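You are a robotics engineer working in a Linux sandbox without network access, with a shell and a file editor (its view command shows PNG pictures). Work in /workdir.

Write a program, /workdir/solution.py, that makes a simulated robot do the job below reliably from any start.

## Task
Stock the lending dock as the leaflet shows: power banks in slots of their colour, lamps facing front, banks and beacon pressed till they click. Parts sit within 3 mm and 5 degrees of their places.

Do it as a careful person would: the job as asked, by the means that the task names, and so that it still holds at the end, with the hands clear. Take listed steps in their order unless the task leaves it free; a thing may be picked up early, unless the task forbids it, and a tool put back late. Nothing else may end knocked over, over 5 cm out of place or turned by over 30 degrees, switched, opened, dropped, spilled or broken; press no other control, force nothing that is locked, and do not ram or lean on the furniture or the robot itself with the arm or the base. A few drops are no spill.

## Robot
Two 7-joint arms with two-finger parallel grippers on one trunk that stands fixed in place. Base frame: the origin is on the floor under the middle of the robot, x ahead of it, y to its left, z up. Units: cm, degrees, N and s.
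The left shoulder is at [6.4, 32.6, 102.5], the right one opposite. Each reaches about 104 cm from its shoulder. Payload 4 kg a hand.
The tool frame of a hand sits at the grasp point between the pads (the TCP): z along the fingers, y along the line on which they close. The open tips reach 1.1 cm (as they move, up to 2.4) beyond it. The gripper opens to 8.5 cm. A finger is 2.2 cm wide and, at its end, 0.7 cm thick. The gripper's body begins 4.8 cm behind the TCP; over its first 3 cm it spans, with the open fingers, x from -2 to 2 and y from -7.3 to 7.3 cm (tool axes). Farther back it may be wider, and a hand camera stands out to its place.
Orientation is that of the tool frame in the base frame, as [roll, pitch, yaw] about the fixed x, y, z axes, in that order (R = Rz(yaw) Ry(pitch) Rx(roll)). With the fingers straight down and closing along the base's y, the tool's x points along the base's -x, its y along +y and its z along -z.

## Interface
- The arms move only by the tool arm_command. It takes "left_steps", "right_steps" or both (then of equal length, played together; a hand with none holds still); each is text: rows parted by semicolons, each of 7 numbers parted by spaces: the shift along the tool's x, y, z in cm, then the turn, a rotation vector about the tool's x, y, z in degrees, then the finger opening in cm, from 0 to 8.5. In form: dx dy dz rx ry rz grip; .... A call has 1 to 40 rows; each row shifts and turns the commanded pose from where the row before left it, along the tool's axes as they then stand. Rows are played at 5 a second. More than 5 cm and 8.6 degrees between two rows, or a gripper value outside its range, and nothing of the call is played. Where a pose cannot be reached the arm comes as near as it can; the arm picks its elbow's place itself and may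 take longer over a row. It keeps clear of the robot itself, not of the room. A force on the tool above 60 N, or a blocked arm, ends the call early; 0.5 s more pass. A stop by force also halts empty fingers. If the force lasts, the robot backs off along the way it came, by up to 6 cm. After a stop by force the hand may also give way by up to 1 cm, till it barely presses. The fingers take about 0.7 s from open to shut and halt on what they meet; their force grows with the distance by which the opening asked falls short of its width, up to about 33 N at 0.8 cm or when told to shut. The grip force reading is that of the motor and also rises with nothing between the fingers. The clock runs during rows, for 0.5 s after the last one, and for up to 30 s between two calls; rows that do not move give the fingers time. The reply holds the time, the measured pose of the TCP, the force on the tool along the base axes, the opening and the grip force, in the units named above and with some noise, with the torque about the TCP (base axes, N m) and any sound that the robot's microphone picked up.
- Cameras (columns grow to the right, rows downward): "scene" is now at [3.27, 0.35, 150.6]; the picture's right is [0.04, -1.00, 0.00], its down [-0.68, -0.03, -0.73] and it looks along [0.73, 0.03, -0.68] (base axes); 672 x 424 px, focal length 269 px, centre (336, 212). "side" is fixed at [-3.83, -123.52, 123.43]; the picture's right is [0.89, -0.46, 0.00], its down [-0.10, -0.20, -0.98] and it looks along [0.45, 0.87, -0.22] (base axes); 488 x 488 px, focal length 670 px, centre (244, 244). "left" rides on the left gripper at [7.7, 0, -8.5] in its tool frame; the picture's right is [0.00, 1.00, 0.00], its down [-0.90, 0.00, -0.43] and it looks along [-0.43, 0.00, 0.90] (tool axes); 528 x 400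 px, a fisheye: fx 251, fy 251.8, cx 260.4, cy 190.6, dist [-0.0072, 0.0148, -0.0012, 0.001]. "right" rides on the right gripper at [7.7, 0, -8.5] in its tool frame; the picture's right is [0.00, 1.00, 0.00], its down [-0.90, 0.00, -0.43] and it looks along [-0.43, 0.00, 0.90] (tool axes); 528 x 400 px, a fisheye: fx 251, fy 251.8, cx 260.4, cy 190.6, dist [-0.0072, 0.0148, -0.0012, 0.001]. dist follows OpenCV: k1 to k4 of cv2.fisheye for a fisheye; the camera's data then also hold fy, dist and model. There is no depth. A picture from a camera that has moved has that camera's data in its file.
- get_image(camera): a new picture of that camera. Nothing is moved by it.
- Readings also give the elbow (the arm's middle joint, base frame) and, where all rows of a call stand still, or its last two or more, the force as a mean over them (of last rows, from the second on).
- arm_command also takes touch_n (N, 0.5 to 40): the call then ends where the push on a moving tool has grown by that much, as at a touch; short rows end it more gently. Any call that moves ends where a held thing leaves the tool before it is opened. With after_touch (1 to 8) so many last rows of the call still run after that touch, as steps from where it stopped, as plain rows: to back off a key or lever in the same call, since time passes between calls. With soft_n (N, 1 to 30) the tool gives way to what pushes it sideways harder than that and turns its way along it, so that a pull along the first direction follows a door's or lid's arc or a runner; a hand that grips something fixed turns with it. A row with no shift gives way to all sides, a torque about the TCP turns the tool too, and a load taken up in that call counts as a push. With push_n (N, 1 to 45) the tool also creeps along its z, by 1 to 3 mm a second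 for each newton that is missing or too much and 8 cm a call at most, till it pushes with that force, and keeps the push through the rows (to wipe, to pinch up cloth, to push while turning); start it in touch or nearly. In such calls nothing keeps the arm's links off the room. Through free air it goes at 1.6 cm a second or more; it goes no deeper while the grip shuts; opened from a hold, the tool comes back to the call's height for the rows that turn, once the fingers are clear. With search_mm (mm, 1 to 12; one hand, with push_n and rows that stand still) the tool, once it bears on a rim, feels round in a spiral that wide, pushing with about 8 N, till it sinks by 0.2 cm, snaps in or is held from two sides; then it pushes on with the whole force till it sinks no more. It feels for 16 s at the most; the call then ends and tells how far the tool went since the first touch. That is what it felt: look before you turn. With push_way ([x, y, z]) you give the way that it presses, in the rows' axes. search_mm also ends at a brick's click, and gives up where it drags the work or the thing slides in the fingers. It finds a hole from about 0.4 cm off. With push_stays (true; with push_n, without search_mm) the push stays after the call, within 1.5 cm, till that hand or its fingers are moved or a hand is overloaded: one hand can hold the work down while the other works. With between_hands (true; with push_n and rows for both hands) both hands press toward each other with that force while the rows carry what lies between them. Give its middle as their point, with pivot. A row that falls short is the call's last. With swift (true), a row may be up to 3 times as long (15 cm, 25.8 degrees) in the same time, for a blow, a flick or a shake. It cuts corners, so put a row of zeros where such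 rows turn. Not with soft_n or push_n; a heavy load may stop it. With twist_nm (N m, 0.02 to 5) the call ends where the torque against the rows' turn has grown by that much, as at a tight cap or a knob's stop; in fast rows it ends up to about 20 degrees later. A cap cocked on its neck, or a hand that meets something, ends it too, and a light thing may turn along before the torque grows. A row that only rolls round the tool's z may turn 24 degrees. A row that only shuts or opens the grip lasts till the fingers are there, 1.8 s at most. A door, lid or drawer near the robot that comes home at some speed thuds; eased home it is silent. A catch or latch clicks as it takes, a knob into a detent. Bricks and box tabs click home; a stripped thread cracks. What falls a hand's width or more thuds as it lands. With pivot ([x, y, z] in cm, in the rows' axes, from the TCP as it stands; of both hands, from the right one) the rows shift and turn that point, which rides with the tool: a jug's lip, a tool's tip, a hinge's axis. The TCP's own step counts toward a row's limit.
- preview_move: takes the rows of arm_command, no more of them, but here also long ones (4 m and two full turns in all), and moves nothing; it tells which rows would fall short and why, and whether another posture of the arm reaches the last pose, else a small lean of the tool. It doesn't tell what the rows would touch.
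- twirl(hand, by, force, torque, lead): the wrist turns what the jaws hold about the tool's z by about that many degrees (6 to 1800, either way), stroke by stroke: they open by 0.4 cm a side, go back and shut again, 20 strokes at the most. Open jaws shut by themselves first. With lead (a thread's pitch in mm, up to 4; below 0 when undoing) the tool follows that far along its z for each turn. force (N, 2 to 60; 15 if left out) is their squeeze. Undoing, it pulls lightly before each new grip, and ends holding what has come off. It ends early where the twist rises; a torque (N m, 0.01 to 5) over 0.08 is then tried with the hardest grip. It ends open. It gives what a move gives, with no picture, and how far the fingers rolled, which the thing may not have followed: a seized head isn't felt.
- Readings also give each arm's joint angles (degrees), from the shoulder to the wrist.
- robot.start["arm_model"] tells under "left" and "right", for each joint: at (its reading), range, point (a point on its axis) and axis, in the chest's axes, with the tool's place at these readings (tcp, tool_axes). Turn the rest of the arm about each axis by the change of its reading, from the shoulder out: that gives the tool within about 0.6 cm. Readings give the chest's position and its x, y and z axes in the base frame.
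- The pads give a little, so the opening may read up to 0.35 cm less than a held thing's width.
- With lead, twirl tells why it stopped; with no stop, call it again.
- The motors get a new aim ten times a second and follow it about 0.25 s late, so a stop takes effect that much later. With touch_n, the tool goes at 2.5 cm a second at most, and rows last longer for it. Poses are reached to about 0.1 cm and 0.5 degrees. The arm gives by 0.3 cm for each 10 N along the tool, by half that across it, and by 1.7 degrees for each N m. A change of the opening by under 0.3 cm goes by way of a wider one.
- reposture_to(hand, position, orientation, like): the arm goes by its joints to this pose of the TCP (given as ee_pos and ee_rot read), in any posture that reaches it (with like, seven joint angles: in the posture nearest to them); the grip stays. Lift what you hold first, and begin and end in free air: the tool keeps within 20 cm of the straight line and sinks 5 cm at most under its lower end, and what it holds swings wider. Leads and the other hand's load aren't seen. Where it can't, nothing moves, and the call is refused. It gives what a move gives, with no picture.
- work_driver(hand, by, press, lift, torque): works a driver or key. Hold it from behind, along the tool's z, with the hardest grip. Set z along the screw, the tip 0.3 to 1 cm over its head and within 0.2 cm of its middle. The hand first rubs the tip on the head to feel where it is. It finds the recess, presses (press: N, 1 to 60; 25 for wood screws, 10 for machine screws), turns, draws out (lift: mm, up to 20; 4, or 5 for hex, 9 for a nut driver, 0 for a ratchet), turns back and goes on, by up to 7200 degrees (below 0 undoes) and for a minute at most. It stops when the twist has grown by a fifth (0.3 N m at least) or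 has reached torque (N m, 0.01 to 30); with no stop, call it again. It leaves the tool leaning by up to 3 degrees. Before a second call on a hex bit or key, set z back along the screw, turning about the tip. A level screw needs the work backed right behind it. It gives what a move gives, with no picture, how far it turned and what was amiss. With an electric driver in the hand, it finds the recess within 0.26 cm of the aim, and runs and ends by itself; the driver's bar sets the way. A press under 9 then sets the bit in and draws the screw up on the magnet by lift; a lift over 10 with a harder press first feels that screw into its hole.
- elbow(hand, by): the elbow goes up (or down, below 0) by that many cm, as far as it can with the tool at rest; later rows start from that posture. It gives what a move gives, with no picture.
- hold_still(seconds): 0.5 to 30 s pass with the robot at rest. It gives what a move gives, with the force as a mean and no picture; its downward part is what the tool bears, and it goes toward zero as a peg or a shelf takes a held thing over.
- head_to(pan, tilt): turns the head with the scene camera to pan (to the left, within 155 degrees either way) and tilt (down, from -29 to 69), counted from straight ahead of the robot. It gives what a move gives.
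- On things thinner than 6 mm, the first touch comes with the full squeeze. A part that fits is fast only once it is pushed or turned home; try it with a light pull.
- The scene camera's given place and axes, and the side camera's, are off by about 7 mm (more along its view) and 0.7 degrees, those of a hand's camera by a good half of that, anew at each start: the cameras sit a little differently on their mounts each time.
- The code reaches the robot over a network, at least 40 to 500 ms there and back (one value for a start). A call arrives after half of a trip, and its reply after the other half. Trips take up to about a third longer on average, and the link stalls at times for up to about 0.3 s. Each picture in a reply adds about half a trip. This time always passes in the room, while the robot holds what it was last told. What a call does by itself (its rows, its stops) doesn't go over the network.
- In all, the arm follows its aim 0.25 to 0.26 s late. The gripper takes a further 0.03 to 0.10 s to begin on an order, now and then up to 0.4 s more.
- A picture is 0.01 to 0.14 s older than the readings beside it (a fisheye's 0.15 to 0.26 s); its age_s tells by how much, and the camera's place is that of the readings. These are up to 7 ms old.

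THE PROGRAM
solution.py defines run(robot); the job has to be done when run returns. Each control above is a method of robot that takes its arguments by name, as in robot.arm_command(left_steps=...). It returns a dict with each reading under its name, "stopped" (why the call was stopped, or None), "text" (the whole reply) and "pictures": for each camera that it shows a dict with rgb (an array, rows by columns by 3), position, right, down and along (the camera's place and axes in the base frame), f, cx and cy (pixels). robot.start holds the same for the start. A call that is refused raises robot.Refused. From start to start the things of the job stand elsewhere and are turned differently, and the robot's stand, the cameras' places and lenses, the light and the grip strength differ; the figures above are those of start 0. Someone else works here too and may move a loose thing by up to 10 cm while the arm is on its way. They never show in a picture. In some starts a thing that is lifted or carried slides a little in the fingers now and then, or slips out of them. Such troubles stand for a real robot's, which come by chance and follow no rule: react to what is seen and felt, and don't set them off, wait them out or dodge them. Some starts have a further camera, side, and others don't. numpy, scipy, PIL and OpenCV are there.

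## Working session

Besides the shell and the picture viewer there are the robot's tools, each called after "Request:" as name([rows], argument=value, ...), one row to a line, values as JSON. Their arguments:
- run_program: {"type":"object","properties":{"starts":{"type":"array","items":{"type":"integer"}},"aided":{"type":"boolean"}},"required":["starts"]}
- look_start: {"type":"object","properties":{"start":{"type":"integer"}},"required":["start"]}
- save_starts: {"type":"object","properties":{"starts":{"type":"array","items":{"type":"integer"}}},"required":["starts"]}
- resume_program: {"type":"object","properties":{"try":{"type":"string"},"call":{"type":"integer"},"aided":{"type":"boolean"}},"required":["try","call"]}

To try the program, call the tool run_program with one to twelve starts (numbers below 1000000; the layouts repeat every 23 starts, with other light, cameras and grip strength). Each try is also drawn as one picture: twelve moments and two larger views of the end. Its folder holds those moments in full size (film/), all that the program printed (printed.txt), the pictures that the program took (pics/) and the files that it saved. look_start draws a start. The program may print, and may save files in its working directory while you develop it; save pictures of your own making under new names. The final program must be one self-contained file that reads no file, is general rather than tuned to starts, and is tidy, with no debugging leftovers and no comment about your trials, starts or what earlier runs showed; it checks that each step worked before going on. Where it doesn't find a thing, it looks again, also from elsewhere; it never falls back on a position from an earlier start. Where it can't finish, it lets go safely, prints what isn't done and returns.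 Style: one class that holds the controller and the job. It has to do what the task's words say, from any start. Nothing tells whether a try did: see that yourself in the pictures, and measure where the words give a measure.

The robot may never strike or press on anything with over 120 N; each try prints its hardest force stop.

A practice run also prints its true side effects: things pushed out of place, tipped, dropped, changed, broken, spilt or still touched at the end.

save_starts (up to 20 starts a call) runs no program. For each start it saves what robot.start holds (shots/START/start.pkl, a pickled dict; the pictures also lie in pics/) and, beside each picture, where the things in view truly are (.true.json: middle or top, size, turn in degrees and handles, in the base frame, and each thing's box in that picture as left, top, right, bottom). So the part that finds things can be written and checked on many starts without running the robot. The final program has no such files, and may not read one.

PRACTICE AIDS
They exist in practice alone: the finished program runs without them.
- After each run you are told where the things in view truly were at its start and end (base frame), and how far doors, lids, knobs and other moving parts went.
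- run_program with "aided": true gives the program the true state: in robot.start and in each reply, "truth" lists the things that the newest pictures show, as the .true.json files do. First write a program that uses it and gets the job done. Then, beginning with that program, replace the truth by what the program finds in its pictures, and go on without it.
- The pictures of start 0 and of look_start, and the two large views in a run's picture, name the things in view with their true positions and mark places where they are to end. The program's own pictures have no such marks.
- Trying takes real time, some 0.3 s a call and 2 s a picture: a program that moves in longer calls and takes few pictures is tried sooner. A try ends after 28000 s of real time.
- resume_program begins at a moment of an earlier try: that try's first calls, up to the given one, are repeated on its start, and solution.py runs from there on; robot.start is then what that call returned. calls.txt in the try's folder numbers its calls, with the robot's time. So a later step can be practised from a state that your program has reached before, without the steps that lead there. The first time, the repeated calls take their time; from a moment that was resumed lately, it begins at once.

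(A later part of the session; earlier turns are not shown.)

View /workdir/w/a.png

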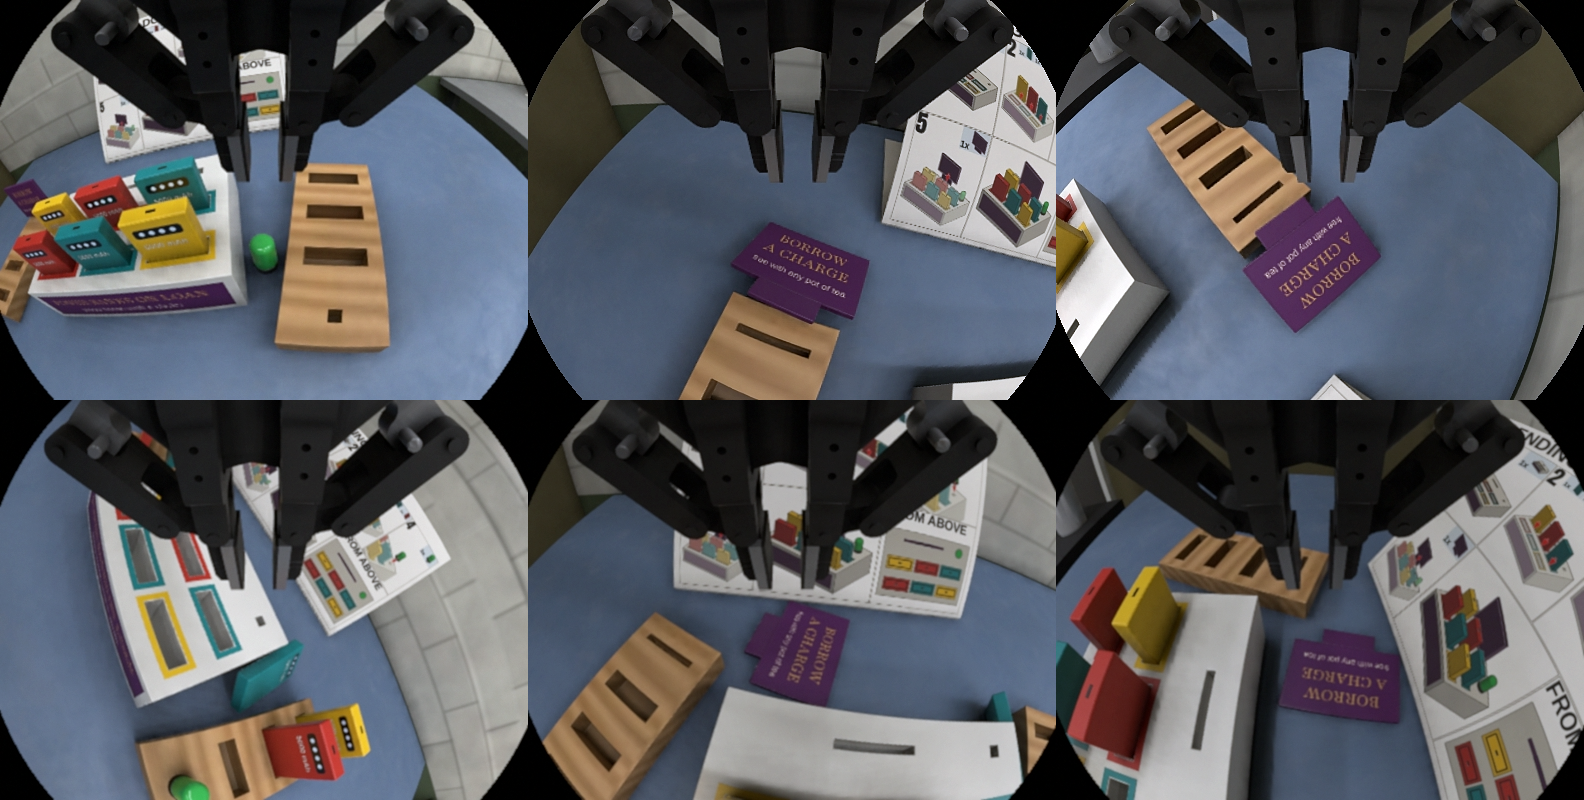

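```bash
cd /workdir/w; wc -l *.py *.sh; cat p1_vision.py
```

```text
   222 aided.py
   260 aided2.py
    20 brief.py
    15 cam.py
    25 cls.py
    31 col.py
    10 data.py
    11 layouts.py
    34 lib.py
    18 mont.py
    15 ov.py
   464 p1_vision.py
   670 p2_job.py
    72 p3_dev.py
    29 reach.py
    24 rp.py
    43 t1.py
    20 t2.py
    25 t3.py
    31 t4.py
    27 t5.py
     5 t6.py
    16 t7.py
    16 t8.py
    16 x_drop.py
     6 build.sh
     3 lg.sh
  2128 total
"""Stock the lending dock: six power banks, the ready beacon and the sign, in the leaflet's order.

Units are cm, degrees and N. Poses are 4 x 4 matrices in the base frame. A thing's own frame sits
at its middle, with x toward its back, y along its width and z up.
"""
import contextlib
import itertools
import re
from types import SimpleNamespace as Record

import cv2
import numpy as np
from numpy.linalg import inv
from scipy.spatial import ConvexHull
from scipy.spatial.transform import Rotation

HANDS = {'left': 1, 'right': -1}
OTHER = {'left': 'right', 'right': 'left'}
UP = np.array([0., 0., 1.])
DOWN = np.diag([-1., 1., -1.])
IMPOSSIBLE = 1000


# ---------------------------------------------------------------- geometry

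def turn(axes, degrees):
    return Rotation.from_euler(axes, degrees, degrees=True).as_matrix()


def to_rotvec(R):
    return Rotation.from_matrix(R).as_rotvec(degrees=True)


def from_rotvec(v):
    return Rotation.from_rotvec(v, degrees=True).as_matrix()


def frame(place=(0, 0, 0), R=np.eye(3)):
    T = np.zeros(np.broadcast_shapes(np.shape(place)[:-1], R.shape[:-2]) + (4, 4))
    T[..., :3, :3], T[..., :3, 3], T[..., 3, 3] = R, place, 1
    return T


def nudge(change):
    """The pose of a shift and a rotation vector, six numbers in all."""
    return frame(change[..., :3], from_rotvec(change[..., 3:]))


def shifted(T, by):
    return frame(T[..., :3, 3] + by, T[..., :3, :3])


def rotated(T, vectors):
    return vectors @ np.swapaxes(T[..., :3, :3], -1, -2).copy()


def placed(T, points):
    return rotated(T, points) + T[..., None, :3, 3]


def apart(A, B):
    """Distance and angle between two poses."""
    return norm(A[:3, 3] - B[:3, 3]), norm(to_rotvec(A[:3, :3].T @ B[:3, :3]))


def dot(a, b):
    return np.einsum('...i,...i', a, b)


def norm(v):
    return np.sqrt(dot(v, v))


def unit(v):
    return v / (norm(v)[..., None] + 1e-9)


def angle(a, b):
    return np.degrees(np.arccos(np.clip(dot(unit(a), unit(b)), -1, 1)))


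def wrap(degrees):
    return (degrees + 180) % 360 - 180


def ramp(value, zero, one):
    return np.clip((value - zero) / (one - zero), 0, 1)


def box(middle, size):
    return np.array([middle, np.multiply(size, .5)], float)


def corners(block):
    return block[0] + block[1] * list(itertools.product((-1, 1), repeat=3))


def clearance(poses, boxes, things):
    """For each pose of a body made of boxes: its gap to the things, along the best separating axis."""
    own = np.swapaxes(poses[:, :3, :3], 1, 2)
    middles = placed(poses, boxes[..., 0, :])
    least = np.full(len(poses), np.inf)
    for thing in things:
        theirs = np.broadcast_to(thing.pose[:3, :3].T, own.shape)
        crossed = unit(np.cross(own[:, :, None], theirs[:, None])).reshape(-1, 9, 3)
        axes = np.concatenate([own, theirs, crossed], 1).transpose(0, 2, 1)
        reach = boxes[..., 1, :] @ abs(own @ axes)
        for middle, half in thing.boxes:
            gaps = abs((middles - placed(thing.pose, middle)) @ axes) - reach - (half @ abs(theirs @ axes))[:, None]
            least = np.minimum(least, gaps.max(2).min(1))
    return least


# ---------------------------------------------------------------- the things of the job

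TABLE_HEIGHT = 74.
# Name and place in the dock's frame, in the leaflet's order: back row, front row, beacon, sign.
SEATS = [('teal', (.2, -8, 3.3)), ('red', (.2, 0, 3.3)), ('yellow', (.2, 8, 3.3)),
         ('yellow', (-5.2, -8, 3.3)), ('teal', (-5.2, 0, 3.3)), ('red', (-5.2, 8, 3.3)),
         ('beacon', (5.8, -9.5, 4.8)), ('sign', (6, 2, 6.7))]
FLIPS = frame(R=np.array([np.eye(3), turn('z', 180), turn('x', 180), turn('y', 180)]))
PART_COLOURS = ('red', 'yellow', 'teal', 'green', 'purple')
# Hue, its spread, and the saturations from which the colour is possible and sure. Shaded yellow turns orange.
HUES = [('red', 0, 17, .2, .45), ('yellow', 48, 11, .25, .55), ('yellow', 38, 11, .68, .8), ('teal', 183, 17, .2, .4),
        ('green', 118, 42, .15, .35), ('purple', 296, 44, .1, .25), ('wood', 29, 11, .15, .3), ('table', 217, 15, .08, .18)]


def patch(colour, points, count=160, crisp=True):
    """A convex piece of one colour, with probes spread over its surface; a crisp one has edges to measure by."""
    hull = ConvexHull(points)
    triangles = points[hull.simplices]
    areas = norm(np.cross(triangles[:, 1] - triangles[:, 0], triangles[:, 2] - triangles[:, 0]))
    steps = (np.arange(count) + .5) / count
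    which = np.searchsorted(np.cumsum(areas) / areas.sum(), steps)
    u, v = np.sqrt(steps * count * .755 % 1), steps * count * .57 % 1
    probes = np.einsum('kn,nkd->nd', [1 - u, u * v, u * (1 - v)], triangles[which])
    return Record(colour=colour, points=points, crisp=crisp, probes=probes, normals=hull.equations[which, :3],
                  area=hull.area / count)


def panel(colour, middle, size):
    """A flat patch that only serves to recognise a thing."""
    return patch(colour, corners(box(middle, np.maximum(size, .02))), 80, False)


def rings(profile):
    return np.array([(r * np.cos(a), r * np.sin(a), z) for z, r in profile for a in np.arange(16) * np.pi / 8])


def make(name):
    """The model of a thing.

    It has solid boxes, coloured patches, the height of its middle over the table when it stands, and for a
    part the holds (closing axis, width, points to pinch, cost) and the marks that tell its front and its top.
    """
    holds, marks = [], []
    if name == 'table':
        stands, boxes, patches = -5, [box((0, 0, 0), (300, 300, 10))], []
    elif name == 'dock':
        stands, boxes = 3.5, [box((0, 0, 0), (17, 26, 7))]
        patches = [patch(colour, corners(box((x, y, 3.5), (3.19, 7.44, .02))), 60) for colour, (x, y, _) in SEATS[:6]]
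        patches += [panel('white', (x, 0, 3.5), (long, 26, 0)) for x, long in ((5.3, 6.4), (-2.5, 2), (-7.7, 1.6))]
        patches += [panel('purple', (-8.5, 0, 0), (0, 24, 5.2)), panel('table', (-11, 0, -3.4), (4, 26, 0))]
        patches += [panel('table', (-2, y, -3.4), (13, 3, 0)) for y in (-15, 15)]
    elif name == 'rack':
        stands, boxes = 1.6, [box((0, 0, 0), (23, 9.6, 3.2))]
        patches = [patch('wood', corners(boxes[0]), 300)]
    elif name == 'leaflet':
        stands, boxes = 4, [box((9.7, 0, 2.25 * k - 1.75), (19.4 - 3.2 * k, 42, 4.5 * k + 4.5)) for k in range(6)]
        foot = corners(box((1.4, 0, 0), (.02, 42, 8.5))) @ turn('y', 20).T
        patches = [patch('not table', foot, crisp=False), panel('table', (-2.5, 0, -3.9), (5, 48, 0))]
        patches += [panel('table', (1.4, y, 0), (0, 5, 8)) for y in (-23.5, 23.5)]
    elif name == 'sign':
        stands, boxes = 6.3, [box((0, 0, 1.15), (.6, 12, 7.7)), box((0, 0, -3.5), (.6, 6, 3))]
        patches = [patch('purple', corners(boxes[0]), 240), patch('purple', corners(boxes[1]), 40)]
        holds = [(0, .6, [(0, y, z) for y in (-4.8, -2.4, 0, 2.4, 4.8)], cost) for z, cost in ((3.5, 0), (1, 15), (-1.5, 15))]
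        holds.append((1, 6, [(0, 0, -4.3)], 40))
    elif name == 'beacon':
        stands, boxes = 4.5, [box((0, 0, .7), (2.5, 2.5, 4)), box((0, 0, -2), (1, 1, 1.4))]
        patches = [patch('green', rings([(-.7, 1.2), (2.15, 1.2), (2.5, 1.07), (2.7, .7)])),
                   patch('black', rings([(-1.3, 1.3), (-.7, 1.3)]), 100, False)]
        patches[1].normals[:, 2] = 0
        holds = [(1, 2.5, [(0, 0, 1.4), (0, 0, .6)], 0)]
    else:
        stands, boxes = 6.2, [box((0, 0, 0), (1.7, 6, 10.8))]
        rounded = [corners(box((0, 0, 0), 2 * boxes[0][1] - .24 * (1 - axis))) for axis in np.eye(3)]
        patches = [patch(name, np.concatenate(rounded), 260)]
        holds = [(1, 6, [(0, 0, 4.2)], 0), (1, 6, [(0, 0, z) for z in (2, 0, -2, -4.2)], 15),
                 (0, 1.7, [(0, 0, 4.2)], 60), (0, 1.7, [(0, 0, 0), (0, 0, -3.5)], 75)]
        marks = [box((-.85, 0, 3.85), (0, 4.8, 1.7)), box((0, 0, 5.4), (.8, 2, 0))]
    return Record(name=name, stands=stands, boxes=np.array(boxes), patches=patches, holds=holds, marks=marks,
                  pose=None, facing=np.zeros(len(FLIPS)), grasp=None, latched=False, seated=False)


# ---------------------------------------------------------------- the hand

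WIDE_OPEN = 8.5
SPARE = .75      # room beside each finger on the way to a part
RELEASE = .35    # the same when letting go in the dock
HOVER = 7        # how far off a grasp the hand stops to look
PASSING = 200    # the cost of passing a part from hand to hand
HAND_CAMERA = np.array([7.7, 0, -8.5])
CLEAR_SIGHT = unit(np.array([-.25, 0, 1]))
# The left hand's survey: how far left of the dock it looks, from which side and distance, and the camera's side.
TOUR = [(18, (-.9, 0, 1), 30, (-1, 0, 0)), (-14, (-.9, .2, 1), 32, (-1, 0, 0)), (0, (-.3, -.2, 1), 22, (0, -1, 0)),
        (8, (.25, 0, 1), 26, (1, 0, 0)), (-3, (-.1, .6, 1), 24, (0, 1, 0))]


def finger_tip(opening):
    """How far the finger tips reach beyond the TCP; they swing on links."""
    return np.sqrt(5.72 ** 2 - (opening / 2 - .45) ** 2) - 3.2


def hand_boxes(opening, spare=0):
    """The hand in its tool frame (fingers, palm, wrist, camera), with the fingers `spare` farther out each."""
    tip, half = finger_tip(opening), opening / 2 + spare
    links = ((2.2, .75, 0, 1.5), (2.2, 1.4, 1.5, 2.25), (3.9, 3.1, 3.75, 3))
    fingers = [box((0, side * (half + thick / 2), tip - start - long / 2), (wide, thick, long))
               for side in (1, -1) for wide, thick, start, long in links]
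    return np.array(fingers + [box((0, 0, -7.4), (4, 13 + .2 * opening, 5.2)), box((0, 0, -22), (9, 9, 28)),
                               box((7.5, 0, -11), (7, 11, 6))])


def grasps_of(part):
    """Every way to pinch a part: the tool's poses in the part's frame, the widths, and a cost for a poor hold."""
    tilts = np.arange(-180, 180, 5.)[:, None]
    pad = np.mgrid[-1:1.1:.5, 0:1, -3.65:0:.2].reshape(3, -1).T
    families = []
    for axis, width, points, cost in part.holds:
        spins = turn('z', [[90], [-90]] if axis == 0 else [[0], [180]]) @ DOWN
        turns = (turn('xy'[axis], tilts)[:, None] @ spins).reshape(-1, 3, 3)
        depths = frame(np.outer((-.4, -.15, .15, .4, .7, 1.1, 1.6, 2.1) - finger_tip(width), UP))
        poses = (frame(np.array(points)[:, None], turns)[:, :, None] @ depths).reshape(-1, 4, 4)
        poses = poses[clearance(poses, hand_boxes(width, .5), [Record(pose=np.eye(4), boxes=part.boxes)]) > .25]
        touch = placed(poses, pad + finger_tip(width) * UP)
        area = .09 * np.any([(abs(touch - middle) < half).all(2) for middle, half in part.boxes], 0).sum(1)
        costs = cost + 50 / (area + .5) + 2 * norm(poses[:, :2, 3])
        families.append((poses[area > .4], np.full(np.sum(area > .4), width), costs[area > .4]))
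    return map(np.concatenate, zip(*families))


def drawn_back(tools, distance):
    """The tool moved off a grasp as steeply upward as it can go with the part still between its fingers."""
    closing = tools[..., :3, 1]
    return shifted(tools, distance * unit(UP - closing[..., 2:] * closing - .002 * tools[..., :3, 2]))


def backed_off(tools, distance):
    return tools @ frame(-distance * UP)


def crowding(gap, least, ample):
    """A cost for a gap to other things: none if it is ample, prohibitive if it is below the least."""
    return IMPOSSIBLE * (gap < least) + 25 * ramp(gap, ample, least)


def cheapest(costs, surcharge):
    """The least total cost and its index; the slow surcharge is worked out only for those that may win."""
    best = (np.inf, 0)
    order = np.argsort(costs)
    for batch in np.array_split(order, len(order) // 150 + 1):
        if costs[batch[0]] >= min(best[0], IMPOSSIBLE):
            break
        totals = costs[batch] + surcharge(batch)
        best = min(best, (totals.min(), batch[totals.argmin()]))
    return best


# ---------------------------------------------------------------- pictures

def colour_maps(rgb):
    """For each colour, how well every pixel of a white-balanced picture shows it, from 0 to 1."""
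    hue, saturation, value = cv2.split(cv2.cvtColor(cv2.GaussianBlur(rgb, (0, 0), .6), cv2.COLOR_RGB2HSV))
    lit = ramp(saturation * value, .02, .05)
    maps = {}
    for name, middle, spread, low, high in HUES:
        shown = ramp(abs(wrap(hue - middle)), spread + 2, spread - 3) * ramp(saturation, low, high) * lit
        maps[name] = np.maximum(shown, maps.get(name, 0))
    maps['black'] = ramp(value, .35, .25) * ramp(saturation * value, .08, .04)
    maps['white'] = ramp(saturation, .2, .1) * ramp(value, .4, .6)
    maps['not table'] = 1 - maps['table']
    return maps


def pixels(view, local):
    """Where points, given in the camera's frame, fall in its picture."""
    if view.dist is None:
        scale = 1 / np.maximum(local[..., 2], 1e-3)
    else:
        radius = np.hypot(local[..., 0], local[..., 1]) + 1e-9
        off = np.arctan2(radius, local[..., 2])
        scale = off * np.polyval([*view.dist[::-1], 1], off * off) / radius
    return local[..., :2] * scale[..., None] * view.focal + view.centre


def rays(view, spots):
    """The directions, in the camera's frame, in which pixels look."""
    flat = (spots - view.centre) / view.focal
    if view.dist is None:
        return unit(np.concatenate([flat, np.ones_like(flat[..., :1])], -1))
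    off = radius = norm(flat)[..., None]
    for _ in range(3):
        off = radius / np.polyval([*view.dist[::-1], 1], off * off)
    return np.concatenate([unit(flat) * np.sin(off), np.cos(off)], -1)


def sample(image, spots):
    """The values of a picture at the nearest pixels; zero outside it."""
    column, row = np.rint(spots[..., 0]).astype(int), np.rint(spots[..., 1]).astype(int)
    height, width = image.shape
    inside = (column >= 0) & (column < width) & (row >= 0) & (row < height)
    return image[row * inside, column * inside] * inside


def outline(piece, local_pose, spacing=.35):
    """Points round a patch's silhouette, in its own frame, and the way along the silhouette at each."""
    local = placed(local_pose, piece.points)
    axis = unit(local.mean(0))
    across = unit(np.cross((.1, 1, 0), axis))
    flat = local @ np.array([across, np.cross(axis, across)]).T / np.maximum(local @ axis, .1)[:, None]
    ring = piece.points[ConvexHull(flat, qhull_options='QJ').vertices]
    sides = np.roll(ring, -1, 0) - ring
    ends = np.cumsum(norm(sides))
    along = np.arange(spacing / 2, ends[-1], spacing)
    which = np.searchsorted(ends, along)
    ways = unit(sides[which])
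    return ring[which] + sides[which] - ways * (ends[which] - along)[:, None], ways


def with_scenery(view, things):
    """The view with what is known to be in it: how far each pixel sees, and which colours are accounted for."""
    height, width = view.rgb.shape[:2]
    ways = rays(view, np.stack(np.meshgrid(np.arange(1, width, 3), np.arange(1, height, 3)), -1))
    depth = np.full(ways.shape[:2], 1e3, np.float32)
    taken = {colour: np.zeros((height, width), np.uint8) for colour in view.colours}
    for thing in things + view.limbs:
        eye = inv(thing.pose) @ view.pose
        slopes = 1 / (np.tensordot(eye[:3, :3], ways, (1, 2)) + 1e-9)
        for middle, half in thing.boxes:
            centre, spread = slopes * (middle - eye[:3, 3])[:, None, None], abs(slopes) * half[:, None, None]
            enters, leaves = (centre - spread).max(0), (centre + spread).min(0)
            depth = np.where((enters > 0) & (enters < leaves), np.minimum(depth, enters), depth)
        for piece in thing.patches:
            local = placed(inv(eye), outline(piece, inv(eye), 1)[0])
            if local[:, 2].min() > 1:
                ring = [np.int32(np.rint(pixels(view, local)))]
                cv2.polylines(cv2.fillPoly(taken[piece.colour], ring, 1), ring, True, 1, 3)
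    depth = cv2.resize(cv2.erode(np.float32(depth), np.ones((2, 2))), (width, height), interpolation=cv2.INTER_NEAREST)
    strangers = sum(view.colours[colour] * (1 - taken[colour]) for colour in PART_COLOURS)
    against = np.clip(1 - .7 * strangers, .3, 1) * (.5 + .5 * ramp(view.brightness, .2, .4))
    evidence = {colour: shown * (1 - taken[colour]) - (1 - shown) * against for colour, shown in view.colours.items()}
    return Record(**vars(view), depth=depth * (view.brightness > 0), evidence=evidence)


def support(thing, poses, views, every=1):
    """For each pose: by how many pixels the pictures speak for the thing being there, and how many they show of it."""
    votes, shown = np.zeros(len(poses)), np.zeros(len(poses))
    for view in views:
        local_poses = inv(view.pose) @ poses
        for piece in thing.patches:
            local = placed(local_poses, piece.probes[::every])
            distance, spots = norm(local), pixels(view, local)
            area = np.maximum(0, -dot(rotated(local_poses, piece.normals[::every]), local))
            area *= piece.area * view.focal[0] ** 2 / np.maximum(distance, 5) ** 3
            area *= (distance < sample(view.depth, spots) + .3)
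            votes += dot(area, sample(view.evidence[piece.colour], spots))
            shown += area.sum(1)
    return votes, shown


def climb(thing, poses, views, spread, rounds=14):
    """The best-supported pose near the given ones, by a random search that narrows round by round."""
    random = np.random.default_rng(0)
    votes = support(thing, poses, views)[0]
    for k in range(rounds):
        best = np.argsort(-votes)[:max(3, 48 >> k // 3)]
        poses, votes = poses[best], votes[best]
        tried = poses[:, None] @ nudge(random.normal(size=(200 // len(best), 6)) * spread * .85 ** k)
        tried = np.concatenate([poses[:, None], tried], 1)
        results = support(thing, tried.reshape(-1, 4, 4), views)[0].reshape(len(best), -1)
        poses, votes = tried[np.arange(len(best)), results.argmax(1)], results.max(1)
    return poses[votes.argmax()]


def edges(piece, pieces, pose, view, reach):
    """Match a patch's silhouette to colour edges up to `reach` pixels away.

    Gives the matched points, the edges' places and normals in the picture, and the number of points in sight.
    """
    local_pose = inv(view.pose) @ pose
    points, ways = outline(piece, local_pose)
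    local = placed(local_pose, points)
    spots = pixels(view, local)
    normals = unit(pixels(view, placed(local_pose, points + .05 * ways)) - spots)[:, ::-1] * (1, -1)
    in_sight = np.all([norm(local) < sample(view.depth, spots + k * normals) + .8 for k in (-2, 2)], 0)
    for twin in (other for other in pieces if other.colour == piece.colour and other is not piece):
        shadow = ConvexHull([(0, 0, 0), *3 * placed(local_pose, twin.points)], qhull_options='QJ').equations
        in_sight &= (local @ shadow[:, :3].T + shadow[:, 3]).max(1) > -.03
    offsets = np.arange(-reach - 3, reach + 3.1, .5)
    line = np.float32(spots[:, None] + offsets[:, None] * normals[:, None])
    rgb, shown = (cv2.remap(image, line, None, cv2.INTER_LINEAR) for image in (view.rgb, view.colours[piece.colour]))
    slope = norm(np.roll(rgb, -1, 1) - np.roll(rgb, 1, 1))
    inner, outer = (np.mean([np.roll(shown, side * k, 1) for k in (3, 4, 5)], 0) for side in (1, -1))
    leaving = np.maximum(inner - outer, 0) * (abs(offsets) <= reach)
    peak = (leaving * np.sqrt(slope) * np.exp(-(offsets / reach) ** 2 / 2)).argmax(1)
    weights = slope ** 2 * (abs(offsets - offsets[peak, None]) < 1.6) + 1e-12
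    found = spots + normals * (dot(weights, offsets) / weights.sum(1))[:, None]
    good = in_sight & (leaving[np.arange(len(peak)), peak] > .3)
    return points[good], found[good], normals[good], in_sight.sum()


def fit(thing, pose, views, spread, cameras=(), reaches=(8, 5, 3, 2), pivot=None):
    """Refine a pose on the edges in the views; `spread` is its expected error in the axes of `pivot`.

    The mounts of the named cameras are refined along with it. Gives the pose, the corrections to those mounts,
    and the share of the silhouette that was found where it then belongs.
    """
    pivot = pose if pivot is None else pivot
    scale = np.array([spread] + [(.4, .4, .4, .4, .4, .4)] * len(cameras))
    pieces = [piece for piece in thing.patches if piece.crisp]

    def unpack(x):
        change, *mounts = nudge(x.reshape(-1, 6) * scale)
        return pivot @ change @ inv(pivot) @ pose, dict(zip(cameras, mounts))

    def misses(x):
        moved, mounts = unpack(x)
        return np.concatenate([
            dot(pixels(view, placed(inv(view.pose @ mounts.get(view.camera, np.eye(4))) @ moved, points)) - found, normals)
            for view, points, found, normals in matches])

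    x = np.zeros(scale.size)
    for reach in reaches:
        moved, mounts = unpack(x)
        matches, in_sight = [], 0
        for view in views:
            seen_from = Record(**{**vars(view), 'pose': view.pose @ mounts.get(view.camera, np.eye(4))})
            *lists, counts = zip(*(edges(piece, pieces, moved, seen_from, reach) for piece in pieces))
            matches.append((view, *map(np.concatenate, lists)))
            in_sight += sum(counts)
        for _ in range(3):
            miss = misses(x)
            slopes = np.array([misses(x + step) - miss for step in .01 * np.eye(len(x))]) / .01
            weighted = slopes / (1 + (4 * miss / reach) ** 2)
            x = x - np.linalg.solve(weighted @ slopes.T + 2 * np.eye(len(x)), weighted @ miss + 2 * x)
    close = np.concatenate([np.full(len(points), max(1.2, .08 * view.focal[0] / apart(view.pose, pose)[0]))
                            for view, points, *_ in matches])
    return *unpack(x), np.sum(abs(misses(x)) < close) / max(in_sight, 15)


def marked(thing, pose, view):
    """How strongly a picture shows a bank's lamps and socket where this pose puts them; below zero, it doesn't."""
    score = 0
    for middle, half in thing.marks:
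        local_pose = inv(view.pose) @ pose
        local = placed(local_pose, middle + half * np.random.default_rng(0).uniform(-1, 1, (150, 3)))
        distance, spots = norm(local), pixels(view, local)
        squarely = -rotated(local_pose, np.sign(middle) * (half == 0)) @ unit(local.mean(0))
        in_sight = distance < sample(view.depth, spots) + .3
        width = 2 * half[half > 0].min() * squarely * view.focal[0] / distance.mean()
        if width > 2.5 and in_sight.mean() > .8:
            dark, bright = np.percentile(sample(view.brightness, spots[in_sight]), (4, 96))
            score += width * (.65 - dark / bright)
    return score
```

```bash
cd /workdir/w; sed -n 1,420p p2_job.py
```

```text
# ---------------------------------------------------------------- the controller and the job

class DockStocker:
    """Finds the dock and the parts with the cameras and brings each part to its seat.

    A step that fails raises RuntimeError; the job then frees the hands, looks for the part again and retries.
    """

    def __init__(self, robot):
        self.robot, self.now = robot, robot.start
        self.arms = {hand: self.arm_geometry(hand) for hand in HANDS}
        self.grip = dict.fromkeys(HANDS, WIDE_OPEN)
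        self.held = {}
        self.whites = {}
        self.mounts = {camera: np.eye(4) for camera in ('scene', *HANDS)}
        self.orientations = Rotation.random(12000, random_state=0).as_matrix()
        self.table, self.dock, self.leaflet, *self.racks = map(make, ('table', 'dock', 'leaflet', 'rack', 'rack'))
        self.table.pose = frame((0, 0, TABLE_HEIGHT + self.table.stands))
        self.parts = [make(name) for name, _ in SEATS]

    # ------------------------------------------------------------ what is where

    def tool(self, hand):
        return frame(self.now[hand + '_ee_pos'], turn('xyz', self.now[hand + '_ee_rot']))

    def limb(self, hand):
        """A hand and its forearm as things."""
        tool = self.tool(hand)
        wrist = backed_off(tool, self.arms[hand].hand)[:3, 3]
        up = self.now[hand + '_elbow'] - wrist
        forearm = frame(wrist + up / 2, from_rotvec(unit(np.cross(UP, up)) * angle(UP, up)))
        return [Record(pose=tool, boxes=hand_boxes(self.now[hand + '_opening']), patches=[]),
                Record(pose=forearm, boxes=[box((0, 0, 0), (9, 9, norm(up) + 9))], patches=[])]

    def table_height(self):
        return self.table.pose[2, 3] - self.table.stands

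    def things(self, *without):
        """All things whose pose is known, apart from the given ones."""
        return [thing for thing in (self.table, self.dock, self.leaflet, *self.racks, *self.parts)
                if thing.pose is not None and not any(thing is other for other in without)]

    def seat(self, part):
        return self.dock.pose @ frame(next(place for other, (_, place) in zip(self.parts, SEATS) if other is part))

    def is_home(self, part):
        """Whether a part is in its seat and, unless it is the sign, latched there."""
        distance = apart(part.pose, self.seat(part))[0]
        return distance < .5 and part.pose[2, 2] > .99 and (part.latched or part.name == 'sign')

    # ------------------------------------------------------------ the arms' reach

    def arm_geometry(self, hand):
        model = self.now['arm_model'][hand]
        joints, axes = np.add(model['point'], self.now['chest position']), np.array(model['axis'])
        tool = self.tool(hand)
        sense = np.sign(axes[6] @ tool[:3, 2])
        hinge = axes[5] * np.sign(axes[5] @ np.cross(joints[5] - joints[3], tool[:3, 2])) @ tool[:3, :3]
        return Record(shoulder=np.append(joints[0, :2], joints[1, 2]), upper=norm(joints[3] - joints[1]),
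                      fore=norm(joints[5] - joints[3]), hand=norm(tool[:3, 3] - joints[5]), sense=sense,
                      roll=sense * model['at'][6] + np.degrees(np.arctan2(hinge[1], hinge[0])))

    def posture(self, hand, tools):
        """With the elbow up: the wrist's place, its distance from the shoulder, and how far it bends and rolls."""
        arm, forward = self.arms[hand], tools[..., :3, 2]
        wrist = tools[..., :3, 3] - arm.hand * forward
        span, line = norm(wrist - arm.shoulder), unit(wrist - arm.shoulder)
        along = np.clip((arm.upper ** 2 - arm.fore ** 2 + span ** 2) / (2 * span), 0, arm.upper)[..., None]
        out = np.array([0, .2 * HANDS[hand], 1])
        elbow = arm.shoulder + along * line + np.sqrt(arm.upper ** 2 - along ** 2) * unit(out - dot(out, line)[..., None] * line)
        hinge = np.cross(wrist - elbow, forward)
        roll = arm.roll - np.degrees(np.arctan2(dot(hinge, tools[..., :3, 1]), dot(hinge, tools[..., :3, 0])))
        return wrist, span, angle(wrist - elbow, forward), wrap(roll)

    def strain(self, hand, tools, rolled=150):
        """A cost for tool poses that bring the arm near its limits, near the trunk or far out to a side."""
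        wrist, span, bend, roll = self.posture(hand, tools)
        slack = self.arms[hand].upper + self.arms[hand].fore - span
        excesses = (8 * (3.5 - slack), 3 * (bend - 105), 35 - bend, 2 * (abs(roll) - rolled), 4 * (34 - span),
                    4 * (25 - wrist[..., 0]), 4 * (abs(wrist[..., 1]) - 62), 2 * (-10 - HANDS[hand] * wrist[..., 1]))
        return IMPOSSIBLE * ((slack < .8) | (bend > 120)) + np.maximum(excesses, 0).sum(0)

    # ------------------------------------------------------------ moving

    def read(self, reply):
        self.now = reply
        for hand, part in self.held.items():
            part.pose = self.tool(hand) @ inv(part.grasp)
            if re.search('snap|click', str(reply.get('heard'))) and apart(part.pose, self.seat(part))[0] < 3:
                part.latched = True

    def rows(self, hand, poses):
        steps = inv(poses[:-1]) @ poses[1:]
        table = np.column_stack([steps[:, :3, 3], to_rotvec(steps[:, :3, :3]), np.full(len(steps), self.grip[hand])])
        return {hand + '_steps': '; '.join(' '.join(f'{value:.4f}' for value in row) for row in table)}

    def play(self, hand, poses, **options):
        """Lead the tool through the poses; false if it was stopped on the way."""
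        poses = np.array([self.tool(hand), *poses])
        for first in range(0, len(poses) - 1, 40):
            self.read(self.robot.arm_command(**self.rows(hand, poses[first:first + 41]), **options))
            self.check_hold(hand)
            if self.now['stopped'] or 'out of reach' in self.now['text']:
                return False
        return True

    def check_hold(self, hand):
        part = self.held.get(hand)
        if part is not None and abs(self.now[hand + '_opening'] - part.width) > min(.6, .7 * part.width):
            raise RuntimeError('it is not in the fingers')

    def way(self, start, goal, step, other_way_round=False):
        """Poses that ease from start to goal: a straight line, a swing of the tool's axis and a roll about it."""
        swing = unit(np.cross(start[:3, 2], goal[:3, 2])) * angle(start[:3, 2], goal[:3, 2])
        roll = to_rotvec((from_rotvec(swing) @ start[:3, :3]).T @ goal[:3, :3])[2]
        roll -= other_way_round * np.copysign(360, roll)
        line = goal[:3, 3] - start[:3, 3]
        count = int(1.5 * max(norm(line) / step, np.hypot(roll, norm(swing)) / 8.4)) + 1
        share = np.arange(1, count + 1)[:, None] / count
        share = share ** 2 * (3 - 2 * share)
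        return frame(start[:3, 3] + share * line, from_rotvec(share * swing) @ start[:3, :3] @ turn('z', share * roll))

    def move(self, hand, goal, step=3, **options):
        return self.play(hand, self.way(self.tool(hand), goal, step), **options)

    def settle(self, hand, goal, tolerance):
        """Work off the small error with which the arm comes to rest."""
        for _ in range(6):
            tool = self.tool(hand)
            shift, twist = goal[:3, 3] - tool[:3, 3], to_rotvec(goal[:3, :3] @ tool[:3, :3].T)
            if norm(shift * (1, 1, .4)) < tolerance and norm(twist) < .4:
                break
            self.move(hand, frame(tool[:3, 3] + .7 * shift, from_rotvec(.5 * twist) @ tool[:3, :3]))

    def fingers(self, hand, opening):
        self.grip[hand] = min(opening, WIDE_OPEN)
        self.play(hand, [self.tool(hand)])

    def room(self, hand, tools, things):
        """The gap between a hand at these poses, with what it holds, and the things."""
        gap = clearance(tools, hand_boxes(max(self.now[hand + '_opening'], self.grip[hand])), things)
        part = self.held.get(hand)
        return gap if part is None else np.minimum(gap, clearance(tools @ inv(part.grasp), part.boxes, things))

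    def obstacles(self, hand):
        return self.things(self.held.get(hand)) + self.limb(OTHER[hand])

    def route(self, hand, goal):
        """The poses of the best way across to a goal, lifted at both ends by as much as leaves room."""
        start, options = self.tool(hand), []
        roll_now = self.arms[hand].sense * self.now[hand + '_joint angles'][6]
        for other_way_round in (False, True):
            poses = np.array([start, *self.way(start, goal, 3 if hand in self.held else 4.5, other_way_round)])
            rolls = np.unwrap([roll_now, *self.posture(hand, poses)[3]], period=360)[2:]
            options.append((max(abs(rolls).max(), 168), poses))
        poses = min(options, key=lambda option: option[0])[1]
        lifts = np.array(list(itertools.product((0, 2, 4, 6, 8, 11, 14, 18, 24), repeat=2)))
        share = np.linspace(0, 1, len(poses))
        share = share ** 2 * (3 - 2 * share)
        routes = shifted(poses, (lifts @ [1 - share, share])[..., None] * UP)
        things = self.obstacles(hand)

        def tightness(some):
            gap = self.room(hand, routes[some].reshape(-1, 4, 4), things).reshape(len(some), -1).min(1)
            return 2 * crowding(gap, .3, 3) - 20 * np.minimum(gap, 0)

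        costs = self.strain(hand, routes, 180)[:, 1:].max(1) / 2 + .5 * lifts.sum(1)
        return routes[np.argmin(costs + tightness(np.arange(len(lifts))))]

    def reachable(self, hand, poses):
        some = poses[np.unique(np.linspace(0, len(poses) - 1, 30).astype(int))]
        return hand + ' hand would fall short' not in self.robot.preview_move(**self.rows(hand, np.array([self.tool(hand), *some])))

    def travel(self, hand, goal):
        """Go up, across and down to a pose in free air."""
        poses = self.route(hand, goal)
        if not self.reachable(hand, poses):
            self.unwind(hand)
            poses = self.route(hand, goal)
            if not self.reachable(hand, poses):
                raise RuntimeError(f'the {hand} hand does not get there')
        rise = self.way(self.tool(hand), poses[0], 3) if poses[0, 2, 3] > self.tool(hand)[2, 3] + .1 else []
        if not self.play(hand, [*rise, *poses[1:]]):
            raise RuntimeError(f'the {hand} hand was stopped on its way')
        if poses[-1, 2, 3] > goal[2, 3] + .1:
            self.move(hand, goal, **({'touch_n': 6} if hand in self.held else {}))

    def parking(self, hand):
        return frame((42, 42 * HANDS[hand], self.table_height() + 30), turn('z', 90) @ DOWN)

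    def park(self, hand):
        if apart(self.tool(hand), self.parking(hand))[0] > 1:
            self.travel(hand, self.parking(hand))
            if abs(self.now[hand + '_joint angles'][2]) > 30:
                self.unwind(hand)

    def unwind(self, hand):
        """Go by the joints to the parking pose, in the plain elbow-up posture, if the arm finds a way."""
        goal, lacking = self.parking(hand), self.table_height() + 26 - self.tool(hand)[2, 3]
        if lacking > 0:
            self.move(hand, shifted(self.tool(hand), lacking * UP))
        with contextlib.suppress(self.robot.Refused):
            self.read(self.robot.reposture_to(
                hand=hand, position=goal[:3, 3].tolist(), like=[-15, 15, 0, 95, 0, 70, 75 * HANDS[hand]],
                orientation=Rotation.from_matrix(goal[:3, :3]).as_euler('xyz', degrees=True).tolist()))
        self.check_hold(hand)

    # ------------------------------------------------------------ looking

    def look(self, camera):
        picture = self.robot.get_image(camera=camera)['pictures'][camera]
        if camera not in self.whites:
            dullest = picture['rgb'].min(2)
            self.whites[camera] = np.median(picture['rgb'][dullest >= np.percentile(dullest, 97)], 0)
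        rgb = np.float32(picture['rgb'] / self.whites[camera])
        axes = Rotation.from_matrix(np.transpose([picture['right'], picture['down'], picture['along']])).as_matrix()
        return Record(camera=camera, pose=frame(picture['position'], axes) @ self.mounts[camera], rgb=rgb,
                      brightness=rgb.max(2), colours=colour_maps(rgb), dist=picture.get('dist'),
                      focal=np.array([picture['f'], picture.get('fy', picture['f'])]),
                      centre=np.array([picture['cx'], picture['cy']]), limbs=self.limb('left') + self.limb('right'))

    def look_at(self, hand, target, side, distance, heading=None):
        """A picture of the target from about that side of it, with the camera on the `heading` side of the hand."""
        turns = self.orientations
        tools = frame(target - turns @ (HAND_CAMERA + distance * CLEAR_SIGHT), turns)
        costs = angle(-turns @ CLEAR_SIGHT, np.array(side)) + self.strain(hand, tools)
        costs += .1 * angle(turns[:, :, 0], self.tool(hand)[:3, 0]) if heading is None else .4 * angle(turns[:, :, 0], heading)
        keep_out = Record(pose=shifted(self.table.pose, 11 * UP), boxes=self.table.boxes)
        things = self.obstacles(hand) + [keep_out]
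        cost, best = cheapest(costs, lambda some: crowding(self.room(hand, tools[some], things), 3.5, 6))
        if cost >= IMPOSSIBLE:
            raise RuntimeError(f'the {hand} hand finds no place to look from')
        self.travel(hand, tools[best])
        self.play(hand, [self.tool(hand)])
        return self.look(hand)

    def staged(self, views, *without):
        return [with_scenery(view, self.things(*without)) for view in views]

    def agreement(self, thing, views):
        """From -1 to 1, how well staged views bear out a thing's pose; 0 where they show next to nothing of it."""
        votes, shown = support(thing, thing.pose[None], views)
        return votes[0] / max(shown[0], 20)

    def guesses(self, thing, views):
        """Likely poses of a thing: standing anywhere on the table; for a part also its seat, and any pose at all."""
        random = np.random.default_rng(0)
        pitch = max(1.2, thing.boxes[0, 1].max() / 5)

        def places(heights, R, copies):
            grid = np.stack(np.meshgrid(np.arange(20, 110, pitch), np.arange(-70, 70, pitch), heights), -1)
            grid = grid.reshape(-1, 3) + self.table_height() * UP
            return np.repeat(grid[np.argsort(-support(thing, frame(grid, R), views, 13)[0])[:80]], copies, 0)

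        standing = frame(places(thing.stands, np.eye(3), 8), turn('z', random.normal(0, 35, (640, 1))))
        yield climb(thing, standing, views, np.array([1.2, 1.2, 0, 0, 0, 10]))
        if thing.holds:
            yield self.seat(thing)
            turns, spread = self.orientations[:1920].copy(), np.array([1, 1, 1, 12, 12, 12])
            turns[::2] = turn('z', random.uniform(0, 360, (960, 1))) @ turn('y', 90)
            pose = climb(thing, frame(places(np.arange(.8, 15, 2.2), turn('y', 90), 24), turns), views, spread)
            yield climb(thing, pose @ frame(R=Rotation.create_group('O').as_matrix()), views, spread, 18)

    def search(self, thing, views):
        """Give a thing the pose that the views bear out best, or none."""
        thing.pose = None
        views, found = self.staged(views), []
        for pose in self.guesses(thing, views):
            share = 1
            if thing.holds:
                pose, _, share = fit(thing, pose, views, (.5, .5, .1, .1, .1, 5) if not found else (.5, .5, .5, 6, 6, 6))
            (votes,), (shown,) = support(thing, pose[None], views)
            found.append((votes * (.5 + share) * (1 if found else 1.1) * (votes > .25 * max(shown, 20)), pose))
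            if votes > .5 * shown and share > .8:
                break
        score, pose = max(found, key=lambda candidate: candidate[0])
        if score > 0:
            thing.pose = pose
            self.straighten(thing)
            thing.facing[:] = 0
            self.tell_facing(thing, views)

    def find_leaflet(self, overview):
        """The leaflet stands behind the dock, in the way of the wrists; its foot shows against the table."""
        x, y, yaw = np.mgrid[10:35:1.5, -21:22:2, -30:31:6].reshape(3, -1)
        poses = self.dock.pose @ frame(np.column_stack([x, y, 0 * x + .5]), turn('z', yaw[:, None]))
        self.leaflet.pose = climb(self.leaflet, poses, self.staged([overview], self.leaflet), np.array([.5, .5, 0, 0, 0, 2]))

    def straighten(self, thing):
        """Of the poses that look alike, take the upright one that faces the robot; a beacon turns with its rack."""
        if thing.name == 'beacon':
            axis = thing.pose[:3, 2]
            racks = [rack.pose for rack in self.racks if rack.pose is not None] + [self.dock.pose]
            side = min(racks, key=lambda rack: apart(rack, thing.pose)[0])[:3, 1] if axis[2] > .95 else np.cross(UP, axis)
            back = unit(np.cross(side, axis))
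            thing.pose = frame(thing.pose[:3, 3], np.transpose([back, np.cross(axis, back), axis]))
        elif thing.name == 'rack' or thing.holds:
            alike = thing.pose @ FLIPS[:2 if thing.name == 'sign' else 4]
            thing.pose = max(alike, key=lambda pose: pose[0, 0] + 2 * pose[2, 2])

    def tell_facing(self, part, views):
        """Add what staged views show of a bank's lamps and socket to what is known; true if that turns it round."""
        if part.marks:
            for view in views:
                pose = fit(part, part.pose, [view], (.15, .15, .15, .3, .3, .3), reaches=(3,))[0]
                part.facing += [marked(part, pose @ flip, view) for flip in FLIPS]
        best = part.facing.argmax()
        part.facing, part.pose = part.facing[np.arange(len(FLIPS)) ^ best], part.pose @ FLIPS[best]
        if part.grasp is not None:
            part.grasp = FLIPS[best] @ part.grasp
        return best > 0

    def take_stock(self, views):
        """Search for all loose things that have not been found yet or are not where they were."""
        loose = self.racks + [part for part in self.parts[::-1] if not part.seated]
        for thing in loose:
            if thing.pose is not None and self.agreement(thing, self.staged(views, thing)) < .25:
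                thing.pose = None
        for thing in loose:
            if thing.pose is None:
                self.search(thing, views)

    def survey(self):
        """Find the dock, calibrate the cameras on its coloured frames, and find all the rest."""
        for pan, tilt in ((0, 50), (25, 50), (-25, 50), (0, 35)):
            self.read(self.robot.head_to(pan=pan, tilt=tilt))
            overview = self.look('scene')
            self.search(self.dock, [overview])
            if self.dock.pose is not None:
                break
        else:
            raise RuntimeError('the dock is not to be seen')
        self.find_leaflet(overview)
        rough, views = self.dock.pose, []
        for hand in HANDS:
            for y, side, distance, heading in TOUR:
                target = placed(rough, np.array([(-2, y * HANDS[hand], 3.5)]))[0]
                mirror = np.array([1, HANDS[hand], 1])
                views.append(self.look_at(hand, target, side * mirror, distance, heading * mirror))
            self.park(hand)
        staged = [with_scenery(view, []) for view in views]
        pose = climb(self.dock, rough[None], staged[::3], np.array([1, 1, .5, 0, 0, 2]))
        pose, mounts, share = fit(self.dock, pose, staged, (1, 1, 1, .01, .01, 2), tuple(HANDS), (10, 6, 3, 2))
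        if share < .4:
            raise RuntimeError('the slots of the dock are not to be made out')
        self.mounts = {**mounts, 'scene': inv(overview.pose) @ pose @ inv(rough) @ overview.pose}
        for view in (overview, *views):
            view.pose = view.pose @ self.mounts[view.camera]
        self.dock.pose, self.leaflet.pose = pose, pose @ inv(rough) @ self.leaflet.pose
        self.table.pose[2, 3] = pose[2, 3] - self.dock.stands + self.table.stands
        self.take_stock([overview, *views])
        for first, second in itertools.combinations(range(len(SEATS)), 2):
            one, other = self.parts[first], self.parts[second]
            if one.name == other.name and one.pose is not None and other.pose is not None:
                if (one.pose[1, 3] > other.pose[1, 3]) != (SEATS[first][1][1] > SEATS[second][1][1]):
                    self.parts[first], self.parts[second] = other, one

    def find_again(self, part):
        """Look for a part from the head, then close up where it seems to be or was last, then all round the dock."""
        spots = [] if part.pose is None else [part.pose[:3, 3]]
        spots += list(placed(self.dock.pose, np.array([(6, 20, 0), (6, -20, 0), (-20, 20, 0), (-20, -20, 0)])))
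        overview = self.look('scene')
        self.search(part, [overview])
        for _ in range(len(spots) + 2):
            if part.pose is None and not spots:
                break
            spot = spots.pop(0) if part.pose is None else part.pose[:3, 3]
            spot = np.append(spot[:2], min(spot[2], self.table_height() + 8))
            hand = 'left' if spot[1] > 0 else 'right'
            views = [overview] + [self.look_at(hand, spot, side, 25) for side in ((-.7, 0, 1), (.2, .7, 1), (.2, -.7, 1))]
            self.park(hand)
            part.pose = None
            self.take_stock(views)
            if part.pose is not None and norm(part.pose[:2, 3] - spot[:2]) < 8:
                return
        part.pose = None

    def confirm(self, part, views):
        """Refine a resting part's pose on staged close pictures; false if they don't show it there."""
        spread = (.5, .5, .1, .3, .3, 3) if part.pose[2, 2] > .995 else (.15, .15, .15, 1, 1, 1)
        pose, _, share = fit(part, part.pose, views, spread)
        if share > .5:
            part.pose = pose
        return share > .5

    def measure_hold(self, hand, views):
        """Measure how the part sits in the fingers; gives how far it has slid and the share of its outline found."""
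        part, tool = self.held[hand], self.tool(hand)
        views, results = self.staged(views, part), []
        for sideways, down in [(0, 0), *itertools.product((0, -.8, .8), (0, .7, 1.4, 2.1, -.7))]:
            start = shifted(part.pose, tool[:3, 0] * sideways + tool[:3, 2] * down)
            spread = (.5, .1, .5, .1, 3, .1) if results else (.1, .1, .1, .1, .4, .1)
            pose, _, share = fit(part, start, views, spread, reaches=(10, 5, 3, 2) if results else (4, 2), pivot=tool)
            results.append((share - .06 * bool(results), pose))
            if share > .85:
                break
        share, pose = max(results, key=lambda result: result[0])
        slid = apart(part.pose, pose)[0]
        if share > .3:
            part.pose, part.grasp = pose, inv(pose) @ tool
            self.tell_facing(part, views)
        return slid, share

    # ------------------------------------------------------------ choosing grasps

    def seat_poses(self, part):
        """The poses in which a part counts as seated, with a cost; the round beacon may be turned if need be."""
        turns = range(0, 360, 30) if part.name == 'beacon' else [0]
        return [(self.seat(part) @ frame(R=turn('z', by)), 40 * (by > 0) + 20 * (by % 90 > 0)) for by in turns]

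    def reach_costs(self, hand, tools):
        return self.strain(hand, tools) + self.strain(hand, shifted(tools, 11 * UP)) + .5 * angle(tools[:, :3, 2], -UP)

    def access_costs(self, tools, widths, spare, things, least):
        """A cost for how narrowly the opened hand gets to these grasps and away from them."""
        shapes = {width: hand_boxes(width, spare) for width in set(widths)}
        boxes = np.array([shapes[width] for width in widths])
        gaps = [clearance(drawn_back(tools, distance), boxes, things) for distance in (0, 2, 4.5, HOVER)]
```

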